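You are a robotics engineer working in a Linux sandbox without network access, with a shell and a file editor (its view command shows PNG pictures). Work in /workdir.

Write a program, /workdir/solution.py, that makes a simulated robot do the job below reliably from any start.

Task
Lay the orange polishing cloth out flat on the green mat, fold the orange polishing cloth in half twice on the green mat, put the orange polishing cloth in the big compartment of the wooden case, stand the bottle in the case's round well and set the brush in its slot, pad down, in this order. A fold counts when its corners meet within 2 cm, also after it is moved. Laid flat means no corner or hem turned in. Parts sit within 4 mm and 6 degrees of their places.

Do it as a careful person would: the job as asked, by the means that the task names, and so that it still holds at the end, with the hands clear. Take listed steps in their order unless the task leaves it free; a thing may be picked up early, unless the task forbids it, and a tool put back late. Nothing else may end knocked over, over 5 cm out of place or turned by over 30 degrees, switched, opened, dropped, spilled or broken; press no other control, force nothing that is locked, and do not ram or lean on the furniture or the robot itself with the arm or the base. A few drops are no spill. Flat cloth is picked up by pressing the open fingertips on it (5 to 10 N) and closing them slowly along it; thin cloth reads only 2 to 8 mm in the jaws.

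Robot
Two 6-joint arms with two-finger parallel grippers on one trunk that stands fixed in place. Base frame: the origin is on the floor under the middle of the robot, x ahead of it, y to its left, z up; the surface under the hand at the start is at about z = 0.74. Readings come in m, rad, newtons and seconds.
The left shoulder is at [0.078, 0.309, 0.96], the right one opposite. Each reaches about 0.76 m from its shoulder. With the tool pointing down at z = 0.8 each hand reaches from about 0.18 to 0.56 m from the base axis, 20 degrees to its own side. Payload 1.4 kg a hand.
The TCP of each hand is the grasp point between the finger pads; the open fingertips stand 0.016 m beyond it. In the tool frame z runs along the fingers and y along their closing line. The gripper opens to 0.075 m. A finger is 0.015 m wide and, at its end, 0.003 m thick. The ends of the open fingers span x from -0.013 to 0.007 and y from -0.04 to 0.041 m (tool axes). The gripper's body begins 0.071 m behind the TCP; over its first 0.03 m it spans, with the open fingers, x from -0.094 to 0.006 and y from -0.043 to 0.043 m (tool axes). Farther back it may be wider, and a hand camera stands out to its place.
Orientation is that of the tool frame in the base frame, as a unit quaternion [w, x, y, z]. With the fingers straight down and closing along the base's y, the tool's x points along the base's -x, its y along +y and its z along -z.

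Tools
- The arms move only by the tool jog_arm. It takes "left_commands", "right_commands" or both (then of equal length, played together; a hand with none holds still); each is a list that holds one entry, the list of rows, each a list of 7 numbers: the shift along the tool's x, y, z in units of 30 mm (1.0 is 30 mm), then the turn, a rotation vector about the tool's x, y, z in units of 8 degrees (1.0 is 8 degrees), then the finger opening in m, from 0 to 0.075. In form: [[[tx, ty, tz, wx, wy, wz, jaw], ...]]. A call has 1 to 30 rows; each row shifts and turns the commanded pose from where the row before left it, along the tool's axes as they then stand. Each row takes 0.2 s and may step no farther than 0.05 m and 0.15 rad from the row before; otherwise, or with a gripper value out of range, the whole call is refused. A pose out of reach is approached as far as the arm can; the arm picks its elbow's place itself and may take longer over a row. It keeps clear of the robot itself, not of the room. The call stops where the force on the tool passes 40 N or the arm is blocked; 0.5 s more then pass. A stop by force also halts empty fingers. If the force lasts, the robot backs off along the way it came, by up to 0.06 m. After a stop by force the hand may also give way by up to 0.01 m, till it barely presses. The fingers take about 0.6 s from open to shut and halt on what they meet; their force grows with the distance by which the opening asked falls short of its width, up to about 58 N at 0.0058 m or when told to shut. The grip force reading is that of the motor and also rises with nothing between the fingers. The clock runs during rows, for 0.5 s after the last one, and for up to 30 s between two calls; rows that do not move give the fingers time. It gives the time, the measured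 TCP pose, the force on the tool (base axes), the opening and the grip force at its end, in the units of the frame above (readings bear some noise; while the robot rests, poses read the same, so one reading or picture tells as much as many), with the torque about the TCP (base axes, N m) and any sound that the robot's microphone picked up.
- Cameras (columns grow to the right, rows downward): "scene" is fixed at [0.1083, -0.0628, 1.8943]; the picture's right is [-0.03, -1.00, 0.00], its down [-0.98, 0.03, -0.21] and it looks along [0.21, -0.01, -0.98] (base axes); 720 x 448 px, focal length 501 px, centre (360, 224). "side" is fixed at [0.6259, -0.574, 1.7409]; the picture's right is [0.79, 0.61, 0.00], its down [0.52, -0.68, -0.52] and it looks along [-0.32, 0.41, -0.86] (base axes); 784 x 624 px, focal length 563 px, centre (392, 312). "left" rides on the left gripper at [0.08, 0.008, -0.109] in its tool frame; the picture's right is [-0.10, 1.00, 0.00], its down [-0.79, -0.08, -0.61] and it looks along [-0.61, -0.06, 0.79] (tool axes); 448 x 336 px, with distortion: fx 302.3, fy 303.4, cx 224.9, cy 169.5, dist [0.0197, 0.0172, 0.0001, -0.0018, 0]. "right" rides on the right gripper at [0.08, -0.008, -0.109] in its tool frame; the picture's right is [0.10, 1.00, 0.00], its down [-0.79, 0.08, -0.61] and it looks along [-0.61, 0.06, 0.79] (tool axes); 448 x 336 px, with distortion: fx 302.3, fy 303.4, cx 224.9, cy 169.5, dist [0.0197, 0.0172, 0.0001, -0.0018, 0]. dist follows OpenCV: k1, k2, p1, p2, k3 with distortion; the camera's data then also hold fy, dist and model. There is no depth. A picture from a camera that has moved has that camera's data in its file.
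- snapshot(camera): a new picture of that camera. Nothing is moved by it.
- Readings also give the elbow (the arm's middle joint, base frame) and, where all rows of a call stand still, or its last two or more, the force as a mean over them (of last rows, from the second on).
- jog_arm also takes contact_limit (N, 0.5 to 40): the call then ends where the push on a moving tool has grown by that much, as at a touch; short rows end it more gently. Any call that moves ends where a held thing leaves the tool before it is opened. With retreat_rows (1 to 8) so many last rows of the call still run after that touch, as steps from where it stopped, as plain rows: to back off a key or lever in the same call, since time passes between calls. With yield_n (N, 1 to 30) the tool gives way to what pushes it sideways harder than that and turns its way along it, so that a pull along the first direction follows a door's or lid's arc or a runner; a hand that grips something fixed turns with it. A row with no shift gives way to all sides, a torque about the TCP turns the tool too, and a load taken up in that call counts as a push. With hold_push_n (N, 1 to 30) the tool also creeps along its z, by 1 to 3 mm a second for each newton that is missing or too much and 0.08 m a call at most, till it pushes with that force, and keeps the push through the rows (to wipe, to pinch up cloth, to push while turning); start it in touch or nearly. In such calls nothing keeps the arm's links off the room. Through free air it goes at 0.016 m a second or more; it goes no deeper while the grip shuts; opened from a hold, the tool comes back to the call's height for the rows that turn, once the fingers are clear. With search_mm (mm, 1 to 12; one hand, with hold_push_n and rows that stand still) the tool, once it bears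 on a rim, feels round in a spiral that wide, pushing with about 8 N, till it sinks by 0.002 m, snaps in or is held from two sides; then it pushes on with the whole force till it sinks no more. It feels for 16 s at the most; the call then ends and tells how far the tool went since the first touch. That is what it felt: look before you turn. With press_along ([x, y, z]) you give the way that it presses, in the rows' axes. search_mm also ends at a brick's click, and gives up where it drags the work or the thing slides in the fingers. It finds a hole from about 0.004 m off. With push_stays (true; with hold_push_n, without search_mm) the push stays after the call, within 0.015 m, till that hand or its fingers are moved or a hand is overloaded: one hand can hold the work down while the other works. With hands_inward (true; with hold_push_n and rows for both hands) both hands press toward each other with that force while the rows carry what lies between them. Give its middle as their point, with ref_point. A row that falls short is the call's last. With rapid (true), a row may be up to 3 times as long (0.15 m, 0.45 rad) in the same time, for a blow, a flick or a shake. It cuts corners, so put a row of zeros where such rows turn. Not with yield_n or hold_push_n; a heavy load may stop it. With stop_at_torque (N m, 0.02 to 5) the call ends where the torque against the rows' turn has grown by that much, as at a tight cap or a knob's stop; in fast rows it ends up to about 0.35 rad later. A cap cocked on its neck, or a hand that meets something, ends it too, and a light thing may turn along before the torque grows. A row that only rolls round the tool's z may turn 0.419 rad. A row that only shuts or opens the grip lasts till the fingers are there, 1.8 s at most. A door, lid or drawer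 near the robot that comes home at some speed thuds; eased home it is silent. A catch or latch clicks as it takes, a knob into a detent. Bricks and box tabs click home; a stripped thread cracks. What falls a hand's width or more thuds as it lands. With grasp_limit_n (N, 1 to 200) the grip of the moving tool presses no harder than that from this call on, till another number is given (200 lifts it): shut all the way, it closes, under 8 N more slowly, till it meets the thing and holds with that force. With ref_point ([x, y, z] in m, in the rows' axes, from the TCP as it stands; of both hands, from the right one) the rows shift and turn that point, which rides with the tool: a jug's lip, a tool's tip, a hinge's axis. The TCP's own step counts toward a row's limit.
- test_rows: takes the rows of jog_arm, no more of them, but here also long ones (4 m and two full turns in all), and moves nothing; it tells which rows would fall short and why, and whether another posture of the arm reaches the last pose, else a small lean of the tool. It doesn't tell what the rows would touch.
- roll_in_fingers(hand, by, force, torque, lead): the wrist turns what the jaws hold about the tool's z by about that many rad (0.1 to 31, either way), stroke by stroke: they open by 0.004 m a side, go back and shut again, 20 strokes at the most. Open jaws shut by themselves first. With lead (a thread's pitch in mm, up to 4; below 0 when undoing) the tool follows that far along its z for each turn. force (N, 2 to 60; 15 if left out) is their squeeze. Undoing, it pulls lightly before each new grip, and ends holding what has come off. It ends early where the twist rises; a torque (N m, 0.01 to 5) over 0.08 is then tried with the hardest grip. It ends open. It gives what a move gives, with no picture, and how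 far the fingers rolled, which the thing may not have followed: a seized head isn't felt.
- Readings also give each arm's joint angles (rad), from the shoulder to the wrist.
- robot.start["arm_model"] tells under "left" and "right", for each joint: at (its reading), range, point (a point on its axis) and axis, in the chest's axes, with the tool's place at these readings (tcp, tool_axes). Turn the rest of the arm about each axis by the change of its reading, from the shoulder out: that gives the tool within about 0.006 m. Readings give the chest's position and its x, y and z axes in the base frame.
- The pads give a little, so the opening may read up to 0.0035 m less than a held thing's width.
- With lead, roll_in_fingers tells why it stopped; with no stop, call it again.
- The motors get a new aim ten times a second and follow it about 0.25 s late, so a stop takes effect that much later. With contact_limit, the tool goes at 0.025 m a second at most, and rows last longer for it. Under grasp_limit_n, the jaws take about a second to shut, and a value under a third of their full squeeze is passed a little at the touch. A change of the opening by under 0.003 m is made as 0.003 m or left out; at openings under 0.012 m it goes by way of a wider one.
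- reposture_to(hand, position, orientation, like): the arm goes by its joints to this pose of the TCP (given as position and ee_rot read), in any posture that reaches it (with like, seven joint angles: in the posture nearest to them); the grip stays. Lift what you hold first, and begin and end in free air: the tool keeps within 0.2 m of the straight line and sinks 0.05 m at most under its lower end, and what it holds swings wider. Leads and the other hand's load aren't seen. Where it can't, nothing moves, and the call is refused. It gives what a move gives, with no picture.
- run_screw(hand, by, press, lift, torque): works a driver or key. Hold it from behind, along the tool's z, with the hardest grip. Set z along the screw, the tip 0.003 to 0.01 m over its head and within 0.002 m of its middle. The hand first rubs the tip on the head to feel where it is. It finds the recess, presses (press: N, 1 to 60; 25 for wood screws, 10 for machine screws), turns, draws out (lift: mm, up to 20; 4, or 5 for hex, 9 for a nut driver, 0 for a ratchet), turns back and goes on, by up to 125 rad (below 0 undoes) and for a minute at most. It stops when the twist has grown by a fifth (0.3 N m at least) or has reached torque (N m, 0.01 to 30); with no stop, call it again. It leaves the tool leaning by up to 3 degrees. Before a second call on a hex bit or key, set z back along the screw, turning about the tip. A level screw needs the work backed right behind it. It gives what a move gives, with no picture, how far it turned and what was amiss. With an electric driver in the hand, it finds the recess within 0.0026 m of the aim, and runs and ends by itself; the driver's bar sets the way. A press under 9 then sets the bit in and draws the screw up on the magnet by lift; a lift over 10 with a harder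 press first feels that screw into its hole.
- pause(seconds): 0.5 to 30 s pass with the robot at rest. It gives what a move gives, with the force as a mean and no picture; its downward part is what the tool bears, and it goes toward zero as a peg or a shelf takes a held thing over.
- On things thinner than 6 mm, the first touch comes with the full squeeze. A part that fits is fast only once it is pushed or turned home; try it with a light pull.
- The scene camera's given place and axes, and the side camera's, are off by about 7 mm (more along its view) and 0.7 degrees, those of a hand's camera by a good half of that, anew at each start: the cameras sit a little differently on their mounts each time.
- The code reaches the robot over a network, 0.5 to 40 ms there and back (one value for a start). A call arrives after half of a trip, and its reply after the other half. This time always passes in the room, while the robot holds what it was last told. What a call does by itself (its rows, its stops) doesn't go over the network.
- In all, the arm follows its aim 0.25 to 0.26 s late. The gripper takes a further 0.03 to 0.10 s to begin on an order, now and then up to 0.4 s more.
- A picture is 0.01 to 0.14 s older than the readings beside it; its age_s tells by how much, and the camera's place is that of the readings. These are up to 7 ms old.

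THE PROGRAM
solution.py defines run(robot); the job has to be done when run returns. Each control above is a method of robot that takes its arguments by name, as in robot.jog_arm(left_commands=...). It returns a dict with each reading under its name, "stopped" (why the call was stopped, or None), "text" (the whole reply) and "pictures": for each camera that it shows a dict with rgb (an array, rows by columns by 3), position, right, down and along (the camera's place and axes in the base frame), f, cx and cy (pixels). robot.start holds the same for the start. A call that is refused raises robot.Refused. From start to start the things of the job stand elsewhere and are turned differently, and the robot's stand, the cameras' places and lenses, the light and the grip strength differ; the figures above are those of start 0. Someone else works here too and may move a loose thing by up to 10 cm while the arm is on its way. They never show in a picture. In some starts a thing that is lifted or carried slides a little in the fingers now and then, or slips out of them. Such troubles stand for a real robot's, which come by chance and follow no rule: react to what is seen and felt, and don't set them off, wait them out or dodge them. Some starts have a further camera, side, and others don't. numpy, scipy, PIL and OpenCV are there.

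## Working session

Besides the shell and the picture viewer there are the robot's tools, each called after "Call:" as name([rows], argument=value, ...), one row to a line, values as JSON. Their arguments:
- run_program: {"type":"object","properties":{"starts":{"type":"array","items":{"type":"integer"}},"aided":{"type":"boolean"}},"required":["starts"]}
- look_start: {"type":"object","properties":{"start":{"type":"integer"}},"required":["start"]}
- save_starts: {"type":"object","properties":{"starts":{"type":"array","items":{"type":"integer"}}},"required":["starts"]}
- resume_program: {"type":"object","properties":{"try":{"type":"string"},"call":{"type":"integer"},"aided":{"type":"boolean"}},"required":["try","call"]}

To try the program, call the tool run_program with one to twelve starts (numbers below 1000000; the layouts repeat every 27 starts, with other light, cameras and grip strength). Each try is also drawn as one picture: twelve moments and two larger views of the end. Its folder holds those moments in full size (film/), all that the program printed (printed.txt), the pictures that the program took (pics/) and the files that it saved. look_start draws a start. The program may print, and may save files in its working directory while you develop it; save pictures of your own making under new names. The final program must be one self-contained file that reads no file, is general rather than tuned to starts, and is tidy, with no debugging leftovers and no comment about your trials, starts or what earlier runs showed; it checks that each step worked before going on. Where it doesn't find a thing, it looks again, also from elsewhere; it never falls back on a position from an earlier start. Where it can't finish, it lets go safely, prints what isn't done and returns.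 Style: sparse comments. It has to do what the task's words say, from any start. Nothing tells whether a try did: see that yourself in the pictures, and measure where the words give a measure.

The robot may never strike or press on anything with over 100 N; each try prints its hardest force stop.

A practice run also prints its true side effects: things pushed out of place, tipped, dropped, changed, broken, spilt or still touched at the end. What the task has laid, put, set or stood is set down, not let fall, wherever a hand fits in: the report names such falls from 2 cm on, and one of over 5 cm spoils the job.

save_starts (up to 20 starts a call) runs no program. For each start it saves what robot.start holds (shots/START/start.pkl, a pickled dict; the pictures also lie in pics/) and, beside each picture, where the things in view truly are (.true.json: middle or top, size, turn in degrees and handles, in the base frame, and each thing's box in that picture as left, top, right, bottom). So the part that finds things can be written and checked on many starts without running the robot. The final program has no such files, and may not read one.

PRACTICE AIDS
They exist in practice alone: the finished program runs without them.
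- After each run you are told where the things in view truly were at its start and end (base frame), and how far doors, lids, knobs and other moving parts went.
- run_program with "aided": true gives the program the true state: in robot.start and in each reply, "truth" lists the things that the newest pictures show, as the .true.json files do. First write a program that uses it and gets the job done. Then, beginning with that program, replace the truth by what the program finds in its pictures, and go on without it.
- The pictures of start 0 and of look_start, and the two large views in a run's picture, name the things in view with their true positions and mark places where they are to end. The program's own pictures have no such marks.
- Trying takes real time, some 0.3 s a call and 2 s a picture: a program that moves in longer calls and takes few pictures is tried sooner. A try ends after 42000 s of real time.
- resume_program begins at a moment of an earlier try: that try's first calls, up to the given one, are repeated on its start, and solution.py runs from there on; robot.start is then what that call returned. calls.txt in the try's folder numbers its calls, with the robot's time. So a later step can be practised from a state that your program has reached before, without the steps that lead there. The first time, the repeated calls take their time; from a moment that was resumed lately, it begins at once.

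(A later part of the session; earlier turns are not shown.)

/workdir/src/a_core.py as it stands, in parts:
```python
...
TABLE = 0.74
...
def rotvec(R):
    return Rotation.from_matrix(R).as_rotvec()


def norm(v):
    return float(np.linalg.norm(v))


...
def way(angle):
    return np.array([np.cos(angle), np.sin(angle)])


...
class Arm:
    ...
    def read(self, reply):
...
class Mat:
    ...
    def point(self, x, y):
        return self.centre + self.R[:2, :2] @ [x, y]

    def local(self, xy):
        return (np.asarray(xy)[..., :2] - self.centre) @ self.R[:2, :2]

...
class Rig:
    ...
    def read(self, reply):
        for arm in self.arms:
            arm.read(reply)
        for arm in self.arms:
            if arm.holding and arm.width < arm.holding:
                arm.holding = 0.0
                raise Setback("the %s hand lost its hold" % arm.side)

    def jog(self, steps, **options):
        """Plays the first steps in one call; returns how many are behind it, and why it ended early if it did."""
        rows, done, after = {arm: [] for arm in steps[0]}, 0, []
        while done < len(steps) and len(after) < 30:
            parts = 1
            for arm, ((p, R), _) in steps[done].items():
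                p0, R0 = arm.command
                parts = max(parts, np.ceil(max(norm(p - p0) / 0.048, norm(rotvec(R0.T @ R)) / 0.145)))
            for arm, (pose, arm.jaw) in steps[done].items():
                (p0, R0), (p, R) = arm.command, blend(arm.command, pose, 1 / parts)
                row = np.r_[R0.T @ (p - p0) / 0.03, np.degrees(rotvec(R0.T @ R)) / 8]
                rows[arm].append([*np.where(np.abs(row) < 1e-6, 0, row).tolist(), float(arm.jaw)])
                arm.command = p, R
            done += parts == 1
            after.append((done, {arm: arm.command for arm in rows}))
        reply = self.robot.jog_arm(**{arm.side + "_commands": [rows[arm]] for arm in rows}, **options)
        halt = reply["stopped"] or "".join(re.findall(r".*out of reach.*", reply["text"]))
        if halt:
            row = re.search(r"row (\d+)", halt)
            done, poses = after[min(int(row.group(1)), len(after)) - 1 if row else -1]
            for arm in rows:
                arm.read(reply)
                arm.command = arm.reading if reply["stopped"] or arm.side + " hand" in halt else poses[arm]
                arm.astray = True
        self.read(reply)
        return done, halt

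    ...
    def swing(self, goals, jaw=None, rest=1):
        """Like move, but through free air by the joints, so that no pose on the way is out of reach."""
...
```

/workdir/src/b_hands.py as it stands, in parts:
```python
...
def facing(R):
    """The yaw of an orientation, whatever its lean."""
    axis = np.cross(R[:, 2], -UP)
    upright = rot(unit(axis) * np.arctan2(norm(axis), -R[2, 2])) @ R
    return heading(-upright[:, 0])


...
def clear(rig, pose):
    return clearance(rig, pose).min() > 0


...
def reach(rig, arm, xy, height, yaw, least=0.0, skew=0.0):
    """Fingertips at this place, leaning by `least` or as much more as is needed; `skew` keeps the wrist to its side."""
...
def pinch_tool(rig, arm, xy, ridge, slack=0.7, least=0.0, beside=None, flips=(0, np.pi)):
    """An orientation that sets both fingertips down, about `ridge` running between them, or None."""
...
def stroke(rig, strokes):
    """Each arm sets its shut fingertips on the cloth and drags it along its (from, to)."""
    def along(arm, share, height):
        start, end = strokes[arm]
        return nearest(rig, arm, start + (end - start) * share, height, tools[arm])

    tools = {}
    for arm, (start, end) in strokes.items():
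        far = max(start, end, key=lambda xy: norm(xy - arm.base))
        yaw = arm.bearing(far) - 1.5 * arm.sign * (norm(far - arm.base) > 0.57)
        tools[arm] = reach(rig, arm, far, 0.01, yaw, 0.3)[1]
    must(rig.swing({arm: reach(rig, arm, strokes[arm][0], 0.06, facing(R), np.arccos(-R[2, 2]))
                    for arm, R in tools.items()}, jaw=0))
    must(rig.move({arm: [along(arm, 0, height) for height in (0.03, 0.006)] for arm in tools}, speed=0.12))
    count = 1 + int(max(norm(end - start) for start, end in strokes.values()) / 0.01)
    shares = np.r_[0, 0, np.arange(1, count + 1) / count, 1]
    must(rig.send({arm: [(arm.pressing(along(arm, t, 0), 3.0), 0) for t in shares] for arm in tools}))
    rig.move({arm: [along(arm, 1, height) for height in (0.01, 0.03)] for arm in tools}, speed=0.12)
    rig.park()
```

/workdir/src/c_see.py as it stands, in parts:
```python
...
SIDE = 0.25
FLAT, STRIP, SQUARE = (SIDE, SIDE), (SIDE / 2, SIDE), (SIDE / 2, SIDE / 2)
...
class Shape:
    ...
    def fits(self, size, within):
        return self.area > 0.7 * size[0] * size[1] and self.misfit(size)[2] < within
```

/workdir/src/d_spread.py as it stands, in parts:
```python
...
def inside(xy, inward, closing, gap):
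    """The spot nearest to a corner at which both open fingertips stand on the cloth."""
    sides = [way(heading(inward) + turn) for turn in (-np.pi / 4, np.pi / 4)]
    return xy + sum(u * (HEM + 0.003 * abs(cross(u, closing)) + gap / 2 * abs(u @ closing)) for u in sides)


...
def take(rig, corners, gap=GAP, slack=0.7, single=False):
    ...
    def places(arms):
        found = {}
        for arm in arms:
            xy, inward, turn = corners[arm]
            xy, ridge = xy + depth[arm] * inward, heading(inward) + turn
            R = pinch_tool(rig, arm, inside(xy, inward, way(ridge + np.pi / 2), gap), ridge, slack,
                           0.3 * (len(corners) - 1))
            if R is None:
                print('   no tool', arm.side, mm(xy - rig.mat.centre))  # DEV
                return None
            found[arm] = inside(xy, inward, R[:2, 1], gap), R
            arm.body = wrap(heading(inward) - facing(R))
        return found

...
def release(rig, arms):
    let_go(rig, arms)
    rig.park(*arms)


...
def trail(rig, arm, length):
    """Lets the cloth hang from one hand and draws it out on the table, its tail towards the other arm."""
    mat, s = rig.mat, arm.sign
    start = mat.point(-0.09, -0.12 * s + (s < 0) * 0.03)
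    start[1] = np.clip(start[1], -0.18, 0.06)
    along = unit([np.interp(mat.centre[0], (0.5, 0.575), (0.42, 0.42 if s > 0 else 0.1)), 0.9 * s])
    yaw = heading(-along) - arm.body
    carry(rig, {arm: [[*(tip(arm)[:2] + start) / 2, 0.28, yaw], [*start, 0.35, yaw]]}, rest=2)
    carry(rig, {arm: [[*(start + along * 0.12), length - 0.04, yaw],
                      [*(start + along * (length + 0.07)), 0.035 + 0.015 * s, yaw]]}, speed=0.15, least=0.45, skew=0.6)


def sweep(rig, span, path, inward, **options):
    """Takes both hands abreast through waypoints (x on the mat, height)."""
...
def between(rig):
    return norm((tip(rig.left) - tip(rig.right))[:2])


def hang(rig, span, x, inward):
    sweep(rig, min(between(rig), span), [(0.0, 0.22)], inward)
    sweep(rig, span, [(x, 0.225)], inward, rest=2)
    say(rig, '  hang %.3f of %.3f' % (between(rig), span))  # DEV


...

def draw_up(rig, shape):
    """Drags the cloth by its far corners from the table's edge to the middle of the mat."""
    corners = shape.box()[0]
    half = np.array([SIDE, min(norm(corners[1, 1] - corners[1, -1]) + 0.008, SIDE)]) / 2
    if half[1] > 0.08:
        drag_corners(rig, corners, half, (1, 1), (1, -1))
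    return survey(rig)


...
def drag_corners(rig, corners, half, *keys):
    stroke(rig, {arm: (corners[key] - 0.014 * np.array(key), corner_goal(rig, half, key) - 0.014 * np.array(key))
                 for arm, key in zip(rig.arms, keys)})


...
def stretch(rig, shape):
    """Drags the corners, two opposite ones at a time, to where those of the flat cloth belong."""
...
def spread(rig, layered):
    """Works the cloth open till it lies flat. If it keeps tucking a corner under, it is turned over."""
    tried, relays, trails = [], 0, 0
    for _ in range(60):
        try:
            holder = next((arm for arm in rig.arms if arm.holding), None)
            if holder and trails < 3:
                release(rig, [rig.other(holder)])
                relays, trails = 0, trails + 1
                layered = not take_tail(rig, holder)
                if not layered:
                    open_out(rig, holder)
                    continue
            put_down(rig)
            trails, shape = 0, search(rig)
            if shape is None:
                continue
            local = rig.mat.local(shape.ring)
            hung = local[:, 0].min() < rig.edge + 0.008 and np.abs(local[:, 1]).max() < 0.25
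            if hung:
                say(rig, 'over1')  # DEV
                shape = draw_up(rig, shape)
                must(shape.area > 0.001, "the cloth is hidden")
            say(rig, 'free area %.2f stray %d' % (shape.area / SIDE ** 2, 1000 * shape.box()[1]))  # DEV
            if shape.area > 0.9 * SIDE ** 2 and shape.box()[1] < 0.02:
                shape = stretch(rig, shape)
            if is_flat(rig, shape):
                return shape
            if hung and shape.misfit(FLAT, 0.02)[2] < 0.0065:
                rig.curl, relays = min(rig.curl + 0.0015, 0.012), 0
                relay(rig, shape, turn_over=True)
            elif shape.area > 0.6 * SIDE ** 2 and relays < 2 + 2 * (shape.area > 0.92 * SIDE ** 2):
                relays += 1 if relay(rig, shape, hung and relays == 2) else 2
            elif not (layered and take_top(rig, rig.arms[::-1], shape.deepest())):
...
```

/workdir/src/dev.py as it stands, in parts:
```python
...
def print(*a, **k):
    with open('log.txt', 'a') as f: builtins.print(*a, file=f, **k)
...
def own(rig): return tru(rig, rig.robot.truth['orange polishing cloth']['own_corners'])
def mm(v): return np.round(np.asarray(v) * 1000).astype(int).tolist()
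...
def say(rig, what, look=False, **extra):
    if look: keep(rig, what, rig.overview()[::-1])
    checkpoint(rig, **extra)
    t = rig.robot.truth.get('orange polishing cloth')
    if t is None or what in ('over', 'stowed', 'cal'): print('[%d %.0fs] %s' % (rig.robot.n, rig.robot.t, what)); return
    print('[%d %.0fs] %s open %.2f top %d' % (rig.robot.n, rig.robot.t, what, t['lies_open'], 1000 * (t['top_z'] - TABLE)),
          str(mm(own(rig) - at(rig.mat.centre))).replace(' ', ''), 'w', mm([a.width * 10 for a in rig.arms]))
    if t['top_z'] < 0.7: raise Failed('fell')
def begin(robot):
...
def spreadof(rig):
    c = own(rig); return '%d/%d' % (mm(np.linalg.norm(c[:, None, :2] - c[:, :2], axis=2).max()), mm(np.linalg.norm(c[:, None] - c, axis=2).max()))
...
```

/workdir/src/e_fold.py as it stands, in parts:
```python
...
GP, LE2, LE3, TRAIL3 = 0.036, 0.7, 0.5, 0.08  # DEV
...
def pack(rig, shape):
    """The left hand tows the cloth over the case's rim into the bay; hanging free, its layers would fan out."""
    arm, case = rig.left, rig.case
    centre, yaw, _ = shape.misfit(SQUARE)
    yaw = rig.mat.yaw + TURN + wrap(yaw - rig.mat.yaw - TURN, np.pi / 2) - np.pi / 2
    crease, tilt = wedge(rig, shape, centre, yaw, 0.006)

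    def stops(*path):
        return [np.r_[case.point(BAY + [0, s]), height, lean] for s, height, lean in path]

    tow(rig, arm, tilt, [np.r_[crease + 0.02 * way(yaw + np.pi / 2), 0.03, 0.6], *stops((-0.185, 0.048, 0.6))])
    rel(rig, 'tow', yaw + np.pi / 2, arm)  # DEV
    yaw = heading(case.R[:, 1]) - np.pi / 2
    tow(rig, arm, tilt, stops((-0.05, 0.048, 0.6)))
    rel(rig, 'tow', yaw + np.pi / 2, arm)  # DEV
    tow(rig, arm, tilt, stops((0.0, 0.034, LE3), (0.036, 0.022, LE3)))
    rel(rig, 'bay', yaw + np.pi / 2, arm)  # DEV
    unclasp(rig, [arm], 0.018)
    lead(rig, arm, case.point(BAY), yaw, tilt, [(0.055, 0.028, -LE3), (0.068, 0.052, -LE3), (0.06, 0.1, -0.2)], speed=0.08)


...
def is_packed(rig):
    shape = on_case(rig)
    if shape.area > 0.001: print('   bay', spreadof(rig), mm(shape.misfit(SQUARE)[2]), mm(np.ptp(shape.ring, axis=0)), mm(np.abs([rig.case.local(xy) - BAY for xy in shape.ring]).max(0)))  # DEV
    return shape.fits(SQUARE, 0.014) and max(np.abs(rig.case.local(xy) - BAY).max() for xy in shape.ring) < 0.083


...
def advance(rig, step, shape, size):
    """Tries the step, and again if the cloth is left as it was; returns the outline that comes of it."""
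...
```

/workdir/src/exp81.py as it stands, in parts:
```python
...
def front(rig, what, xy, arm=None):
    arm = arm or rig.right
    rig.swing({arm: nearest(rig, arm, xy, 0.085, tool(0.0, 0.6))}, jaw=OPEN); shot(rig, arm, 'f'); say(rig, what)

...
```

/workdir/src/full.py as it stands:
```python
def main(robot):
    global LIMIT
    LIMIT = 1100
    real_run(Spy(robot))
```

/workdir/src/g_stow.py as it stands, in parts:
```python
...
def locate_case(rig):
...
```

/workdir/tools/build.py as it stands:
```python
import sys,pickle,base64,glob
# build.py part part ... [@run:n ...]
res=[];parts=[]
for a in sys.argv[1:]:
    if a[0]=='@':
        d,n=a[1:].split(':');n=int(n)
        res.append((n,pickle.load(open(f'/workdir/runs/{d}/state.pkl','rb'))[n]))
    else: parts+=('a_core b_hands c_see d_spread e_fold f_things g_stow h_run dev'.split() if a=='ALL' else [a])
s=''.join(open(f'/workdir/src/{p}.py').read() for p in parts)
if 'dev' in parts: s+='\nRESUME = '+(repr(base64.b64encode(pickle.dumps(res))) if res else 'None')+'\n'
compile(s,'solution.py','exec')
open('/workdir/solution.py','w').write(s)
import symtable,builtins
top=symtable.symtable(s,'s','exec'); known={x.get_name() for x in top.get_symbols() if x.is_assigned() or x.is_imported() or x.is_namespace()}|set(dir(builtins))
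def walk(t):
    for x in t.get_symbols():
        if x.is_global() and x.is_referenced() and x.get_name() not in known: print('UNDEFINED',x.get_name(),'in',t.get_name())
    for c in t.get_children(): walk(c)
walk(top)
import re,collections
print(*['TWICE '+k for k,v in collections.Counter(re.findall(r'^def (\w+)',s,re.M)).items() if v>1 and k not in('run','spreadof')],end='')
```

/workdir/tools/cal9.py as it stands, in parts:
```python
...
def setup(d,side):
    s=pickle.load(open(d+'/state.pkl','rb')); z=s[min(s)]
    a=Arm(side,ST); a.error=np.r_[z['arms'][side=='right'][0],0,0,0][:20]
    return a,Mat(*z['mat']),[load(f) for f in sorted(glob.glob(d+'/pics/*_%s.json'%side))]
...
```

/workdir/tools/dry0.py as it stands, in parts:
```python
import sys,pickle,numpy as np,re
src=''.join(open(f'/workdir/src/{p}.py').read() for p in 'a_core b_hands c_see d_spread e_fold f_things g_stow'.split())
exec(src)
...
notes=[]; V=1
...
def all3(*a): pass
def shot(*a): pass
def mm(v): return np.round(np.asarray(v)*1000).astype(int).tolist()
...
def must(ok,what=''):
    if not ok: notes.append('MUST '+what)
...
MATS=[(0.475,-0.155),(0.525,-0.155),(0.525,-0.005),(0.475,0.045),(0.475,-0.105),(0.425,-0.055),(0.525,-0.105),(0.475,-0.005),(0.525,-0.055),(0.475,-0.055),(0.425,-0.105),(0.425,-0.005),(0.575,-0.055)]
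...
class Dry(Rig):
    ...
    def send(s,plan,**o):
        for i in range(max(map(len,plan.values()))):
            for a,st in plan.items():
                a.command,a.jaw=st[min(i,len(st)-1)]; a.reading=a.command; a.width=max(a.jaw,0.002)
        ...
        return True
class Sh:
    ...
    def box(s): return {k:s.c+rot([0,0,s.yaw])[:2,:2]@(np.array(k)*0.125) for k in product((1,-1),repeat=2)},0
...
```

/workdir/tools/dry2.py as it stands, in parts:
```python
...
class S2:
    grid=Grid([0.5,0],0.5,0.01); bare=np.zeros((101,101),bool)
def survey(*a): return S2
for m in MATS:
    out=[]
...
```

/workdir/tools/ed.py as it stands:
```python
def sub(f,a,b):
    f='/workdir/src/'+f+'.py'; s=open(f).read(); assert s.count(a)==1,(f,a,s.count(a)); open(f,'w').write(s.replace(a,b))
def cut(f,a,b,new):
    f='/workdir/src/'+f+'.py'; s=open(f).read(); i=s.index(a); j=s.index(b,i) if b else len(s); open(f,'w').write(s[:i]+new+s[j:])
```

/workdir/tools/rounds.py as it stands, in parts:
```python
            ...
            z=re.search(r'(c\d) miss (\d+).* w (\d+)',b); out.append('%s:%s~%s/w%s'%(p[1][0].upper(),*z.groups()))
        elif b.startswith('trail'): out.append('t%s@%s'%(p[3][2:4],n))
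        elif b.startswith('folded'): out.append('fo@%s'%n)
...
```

```bash
cd /workdir && python3 - <<'E'
exec(open('tools/ed.py').read())
sub('a_core','''                parts = max(parts, np.ceil(max(norm(p - p0) / 0.048, norm(rotvec(R0.T @ R)) / 0.145)))''',
'''                length = max(norm(p - p0) / 0.048, norm(rotvec(R0.T @ R)) / 0.145)
                parts = max(parts, np.ceil(length / (3 if options.get("rapid") else 1)))''')
sub('b_hands','''    must(rig.swing({arm: reach(rig, arm, strokes[arm][0], 0.06, facing(R), np.arccos(-R[2, 2]))
                    for arm, R in tools.items()}, jaw=0))
''','''    above = {arm: reach(rig, arm, strokes[arm][0], 0.06, facing(R), np.arccos(-R[2, 2])) for arm, R in tools.items()}
    stages = above, *({arm: along(arm, share, 0) for arm in tools} for share in (0, 1))
    must(min(map(apart, stages)) > 0.015, "there is no room for both hands")
    must(rig.swing(above, jaw=0))
''')
cut('d_spread','def hang(','def draw_up(','''def shake(rig, arms, jerk):
    gauge(rig, 'hung')  # DEV
    rig.send({arm: [((arm.command[0] + k * np.array(jerk), arm.command[1]), 0) for k in (1, 0, 1, 0, 1, 0, 0, 0)]
              for arm in arms}, rapid=True)
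    gauge(rig, 'shaken')  # DEV


def hang(rig, longest, x, inward):
    """Lifts the cloth and parts the hands till it is taut between them; returns their span."""
    span = min(between(rig), longest)
    sweep(rig, span, [(0.0, 0.22)], inward, rest=1)
    gauge(rig, 'lifted'); lags = []  # DEV
    while span < longest + 0.02 and span - between(rig) < 0.02:
        span += 0.02
        sweep(rig, span, [(0.0, 0.22)], inward, rest=1)
        lags.append('%d-%d/%.0f' % (1e3 * span, 1e3 * (span - between(rig)), rig.right.force[1] - rig.left.force[1]))  # DEV
    print('   taut', *lags)  # DEV
    span = min(between(rig) - 0.006, longest)
    sweep(rig, span, [(x, 0.24)], inward, rest=1)
    shake(rig, rig.arms, (-0.09 * np.sign(x), 0, 0))
    say(rig, '  hang %.3f of %.3f' % (between(rig), span))  # DEV
    return span


def lay_away(rig, inward):
    """Draws the cloth down on the mat away from the robot, which brings its lowest corners to the front."""
    span = hang(rig, 0.3, -0.14, inward)
    sweep(rig, span, [(-0.05, 0.165), (min(0.085, 0.59 - rig.mat.centre[0]), 0.015)], inward, speed=0.15)


def lay_flat(rig):
    """Draws the cloth towards the robot till its near hem hangs over the table's edge, where it falls open."""
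    inward = np.pi / 4
    span = hang(rig, 0.238, 0.12, inward)
    sweep(rig, span, [(0.02, 0.165), (-0.08, 0.08)], inward, speed=0.15)
    sweep(rig, span, [(-0.12, 0.05), (rig.edge, 0.04), (rig.edge - 0.01, 0.015)], inward, speed=0.15)
    shape = survey(rig, rig.arms)
    lying = np.where(shape.mask, rig.mat.local(shape.grid.xy)[..., 0] - rig.edge, 0).max(0)
    say(rig, '  lying %d' % (1e3 * np.median(lying[lying > 0]) if lying.any() else 0))  # DEV
    if (lying > 0.66 * SIDE).sum() <= (lying > 0).sum() / 2:
        lay_away(rig, inward)
    release(rig, rig.arms)


''')
sub('d_spread','''[*start, 0.35, yaw]]}, rest=2)
''','''[*start, 0.35, yaw]]}, rest=1)
    shake(rig, [arm], (0, 0, -0.08))
''')
sub('d_spread','''    if half[1] > 0.08:
        drag_corners(rig, corners, half, (1, 1), (1, -1))
    return survey(rig)''','''    with suppress(Setback):
        drag_corners(rig, corners, half, (1, 1), (1, -1))
    release(rig, rig.arms)
    return survey(rig)''')
sub('d_spread','''            R = pinch_tool(rig, arm, inside(xy, inward, way(ridge + np.pi / 2), gap), ridge, slack,
                           0.3 * (len(corners) - 1))
            if R is None:''','''            spot = inside(xy, inward, way(ridge + np.pi / 2), gap)
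            R = pinch_tool(rig, arm, spot, ridge, slack, 0.3 * (len(corners) - 1))
            R = pinch_tool(rig, arm, spot, ridge, 1.5, 0.3) if R is None else R
            if R is None:''')
sub('d_spread','''    tried, relays, trails = [], 0, 0
    for _ in range(60):
        try:''','''    tried, relays, trails, strokes = [], 0, 0, 0
    for _ in range(60):
        try:''')
sub('d_spread','''                relays, trails = 0, trails + 1''','''                relays, trails, strokes = 0, trails + 1, 0''')
sub('d_spread','''            if shape.area > 0.9 * SIDE ** 2 and shape.box()[1] < 0.02:
                shape = stretch(rig, shape)''','''            if shape.area > 0.9 * SIDE ** 2 and shape.box()[1] < 0.02 and strokes < 2:
                strokes += 1
                shape = stretch(rig, shape)
            strokes = 0''')
sub('e_fold','''(0.036, 0.022, LE3)))''','''(0.047, 0.022, LE3)))''')
sub('e_fold','''[(0.055, 0.028, -LE3),''','''[(0.058, 0.03, -LE3),''')
open('src/dev.py','a').write('''def gauge(rig, what):
    if not rig.robot.truth: return
    rig.robot.snapshot(camera='side' if 'side' in rig.fixed else 'scene'); c = own(rig)
    print('   gauge', what, '%d' % (100 * np.linalg.norm(c[:, None] - c, axis=2).sum() / 2 / 1.708), 'low', mm(c[:, 2].min() - TABLE))
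''')
s=open('tools/rounds.py').read()
s=s.replace("        elif b.startswith('trail')","        elif b.startswith('gauge'): out.append({'lifted':'<','hung':'=','shaken':'~'}[p[1]]+p[2])\n        elif b.startswith('trail')")
open('tools/rounds.py','w').write(s)
s=open('src/full.py').read().replace('1100','560')
open('src/exp87.py','w').write('''def main(robot):
    global LIMIT
    LIMIT = 480
    rig = begin(robot); locate_case(rig)
    shape = spread(rig, False); LIMIT = 640
    say(rig, 'flat')
    shape = advance(rig, fold_once, shape, FLAT)
    must(shape.fits(STRIP, 0.02))
    shape = advance(rig, fold_twice, shape, STRIP)
    must(shape.fits(SQUARE, 0.02))
    locate_case(rig)
    advance(rig, pack, shape, SQUARE)
    say(rig, 'PACKED %s %s' % (is_packed(rig), spreadof(rig)))
''')
E
sed -i 's/^def shot(\*a): pass/def shot(*a): pass\ndef gauge(*a): pass/' tools/dry0.py; python3 tools/dry2.py 2>&1 | cut -c1-170 | tail -28;  python3 tools/build.py ALL exp87
```

```text
Traceback (most recent call last):
  File "/workdir/tools/dry2.py", line 17, in <module>
    lay_flat(rig); say(rig,'rel')
    ~~~~~~~~^^^^^
  File "<string>", line 1189, in lay_flat
AttributeError: type object 'S2' has no attribute 'mask'
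```

```bash
cd /workdir && sed -i 's/bare=np.zeros((101,101),bool)/bare=np.zeros((101,101),bool); mask=np.ones((101,101),bool)/' tools/dry2.py; python3 tools/dry2.py 2>&1 | cut -c1-170 | tail -28
```

```text
(0.475, -0.155) r +++++ 139 t 0.13/290 ha 0.20/44 a 0.30/104 p 0.44/81 ha 0.14/24 ly 0.20/79 re 0.27/93! 1s
(0.475, -0.155) l +++++ 118 t 0.12/162 ha 0.21/35 a 0.30/104 p 0.24/86 ha 0.12/5 ly 0.20/72 re 0.31/91 1s
(0.525, -0.155) r +++++ 139 t 0.12/306 ha 0.14/55 a 0.18/104 p 0.34/77 ha 0.12/12 ly 0.22/79 re 0.31/95 1s
(0.525, -0.155) l +++++ 95 t 0.13/174 ha 0.14/32 a 0.18/104 p 0.18/106 ha 0.12/7 ly 0.22/72 re 0.31/89 1s
(0.525, -0.005) r +++++ 139 t 0.13/264 ha 0.21/47 a 0.49/104 p 0.11/63 ha 0.13/9 ly 0.17/74 re 0.31/99 1s
(0.525, -0.005) l +++++ 138 t 0.12/215 ha 0.16/31 a 0.49/104 p 0.12/62 ha 0.13/9 ly 0.17/74 re 0.31/99 1s
(0.475, 0.045) r +++++ 139 t 0.13/242 ha 0.28/33 a 0.66/107 p 0.28/67 ha 0.12/19 ly 0.18/74 re 0.31/97! 1s
(0.475, 0.045) l +++++ 138 t 0.13/231 ha 0.25/27 a 0.66/107 p 0.32/69 ha 0.13/20 ly 0.22/75 re 0.31/97! 1s
(0.475, -0.105) r +++++ 139 t 0.13/252 ha 0.18/30 a 0.48/106 p 0.40/77 ha 0.15/22 ly 0.21/78 re 0.31/93! 1s
(0.475, -0.105) l +++++ 138 t 0.12/162 ha 0.41/35 a 0.48/106 p 0.10/57 ha 0.13/17 ly 0.23/73 re 0.31/94 1s
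(0.425, -0.055) r +++++ 139 t 0.14/224 ha 0.35/22 a 0.64/111 p 0.43/76 ha 0.14/26 ly 0.18/76! re 0.31/166! 1s
(0.425, -0.055) l +++++ 138 t 0.13/146 ha 0.54/37 a 0.64/111 p 0.38/69 ha 0.16/23 ly 0.21/74! re 0.31/165! 1s
(0.525, -0.105) r +++++ 139 t 0.13/273 ha 0.14/51 a 0.29/104 p 0.28/70 ha 0.13/10 ly 0.22/78 re 0.31/98 1s
(0.525, -0.105) l +++++ 118 t 0.13/174 ha 0.14/32 a 0.29/104 p 0.21/88 ha 0.12/2 ly 0.16/72 re 0.31/95 1s
(0.475, -0.005) r +++++ 139 t 0.13/242 ha 0.28/33 a 0.67/107 p 0.30/69 ha 0.12/19 ly 0.17/74 re 0.31/97! 1s
(0.475, -0.005) l +++++ 138 t 0.13/197 ha 0.38/28 a 0.67/107 p 0.30/67 ha 0.12/19 ly 0.17/74 re 0.31/97! 1s
(0.525, -0.055) r +++++ 139 t 0.12/264 ha 0.21/46 a 0.44/104 p 0.18/65 ha 0.12/8 ly 0.19/75 re 0.31/99 1s
(0.525, -0.055) l +++++ 118 t 0.12/177 ha 0.27/31 a 0.44/104 p 0.42/94 ha 0.12/8 ly 0.22/74 re 0.31/98 1s
(0.475, -0.055) r +++++ 139 t 0.13/242 ha 0.27/32 a 0.63/107 p 0.33/71 ha 0.12/21 ly 0.19/75 re 0.31/99! 1s
(0.475, -0.055) l +++++ 138 t 0.12/164 ha 0.52/34 a 0.63/107 p 0.26/65 ha 0.13/18 ly 0.21/74 re 0.31/97! 1s
(0.425, -0.105) r +++++ 139 t 0.12/237 ha 0.25/19 a 0.61/110 p 0.48/82 ha 0.15/27 ly 0.18/78! re 0.31/137! 1s
(0.425, -0.105) l +++++ 138 t 0.12/142 ha 0.51/38 a 0.61/110 p 0.28/60 ha 0.13/22 ly 0.20/29 re 0.31/27 1s
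(0.425, -0.005) r +++++ 139 t 0.13/224 ha 0.36/22 a 0.65/111 p 0.40/73 ha 0.16/24 ly 0.24/76! re 0.31/166! 1s
(0.425, -0.005) l +++++ 138 t 0.12/178 ha 0.47/31 a 0.65/111 p 0.41/72 ha 0.16/24 ly 0.24/76! re 0.31/166! 1s
(0.575, -0.055) r +++++ 119 t 0.12/279 ha 0.12/62 a 0.44/104 p 0.27/94 ha 0.12/27 ly 0.19/75 re 0.31/93 2s
(0.575, -0.055) l +++++ 118 t 0.12/188 ha 0.12/40 a 0.44/104 p 0.12/90 ha 0.12/25 ly 0.20/73 re 0.31/92 2s
```

```bash
cd /workdir && cat > /tmp/d.py <<'E'
s=open('/workdir/tools/dry2.py').read().replace('for m in MATS:','for m in [(0.525,-0.105)]:')
exec(s)
for k,c in full.items():
    if 'hang' in k: builtins.print(k, mm(c[:,2]))
rig=setup((0.575,-0.055)); rig.edge=-0.185
for w in (0.16,0.19,0.22,0.25):
    cs={(1,1):rig.mat.point(-0.008,0.09),(1,-1):rig.mat.point(-0.062,0.09-w)}
    drag_corners(rig,cs,np.array([0.125,w/2]),(1,1),(1,-1)); builtins.print(w,mm(np.array(cur)[:,2].min()),notes); cur.clear(); notes.clear()
E
python3 /tmp/d.py | cut -c1-250
```

```text
(0.525, -0.105) r +++++ 139 t 0.13/273 ha 0.14/51 a 0.29/104 p 0.28/70 ha 0.13/10 ly 0.22/78 re 0.31/98 1s
(0.525, -0.105) l +++++ 118 t 0.13/174 ha 0.14/32 a 0.29/104 p 0.21/88 ha 0.12/2 ly 0.16/72 re 0.31/95 1s
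  hang 0.300 of 0.300 [50, 33, 40, 47, 54, 60, 66, 66, 83, 83, 100, 100, 118, 118, 135, 135, 131, 128, 126, 124, 124, 124, 124, 124, 124, 124, 124, 124, 124]
  hang 0.238 of 0.238 [7, 3, 2, 3, 6, 9, 18, 23, 34, 34, 48, 48, 64, 64, 77, 77, 94, 94, 98, 98, 100, 97, 97, 98, 97, 98, 97, 98, 97, 97, 97]
0.16 -21 ['MUST there is no room for both hands']
0.19 3 ['MUST there is no room for both hands']
0.22 26 []
0.25 51 []
```

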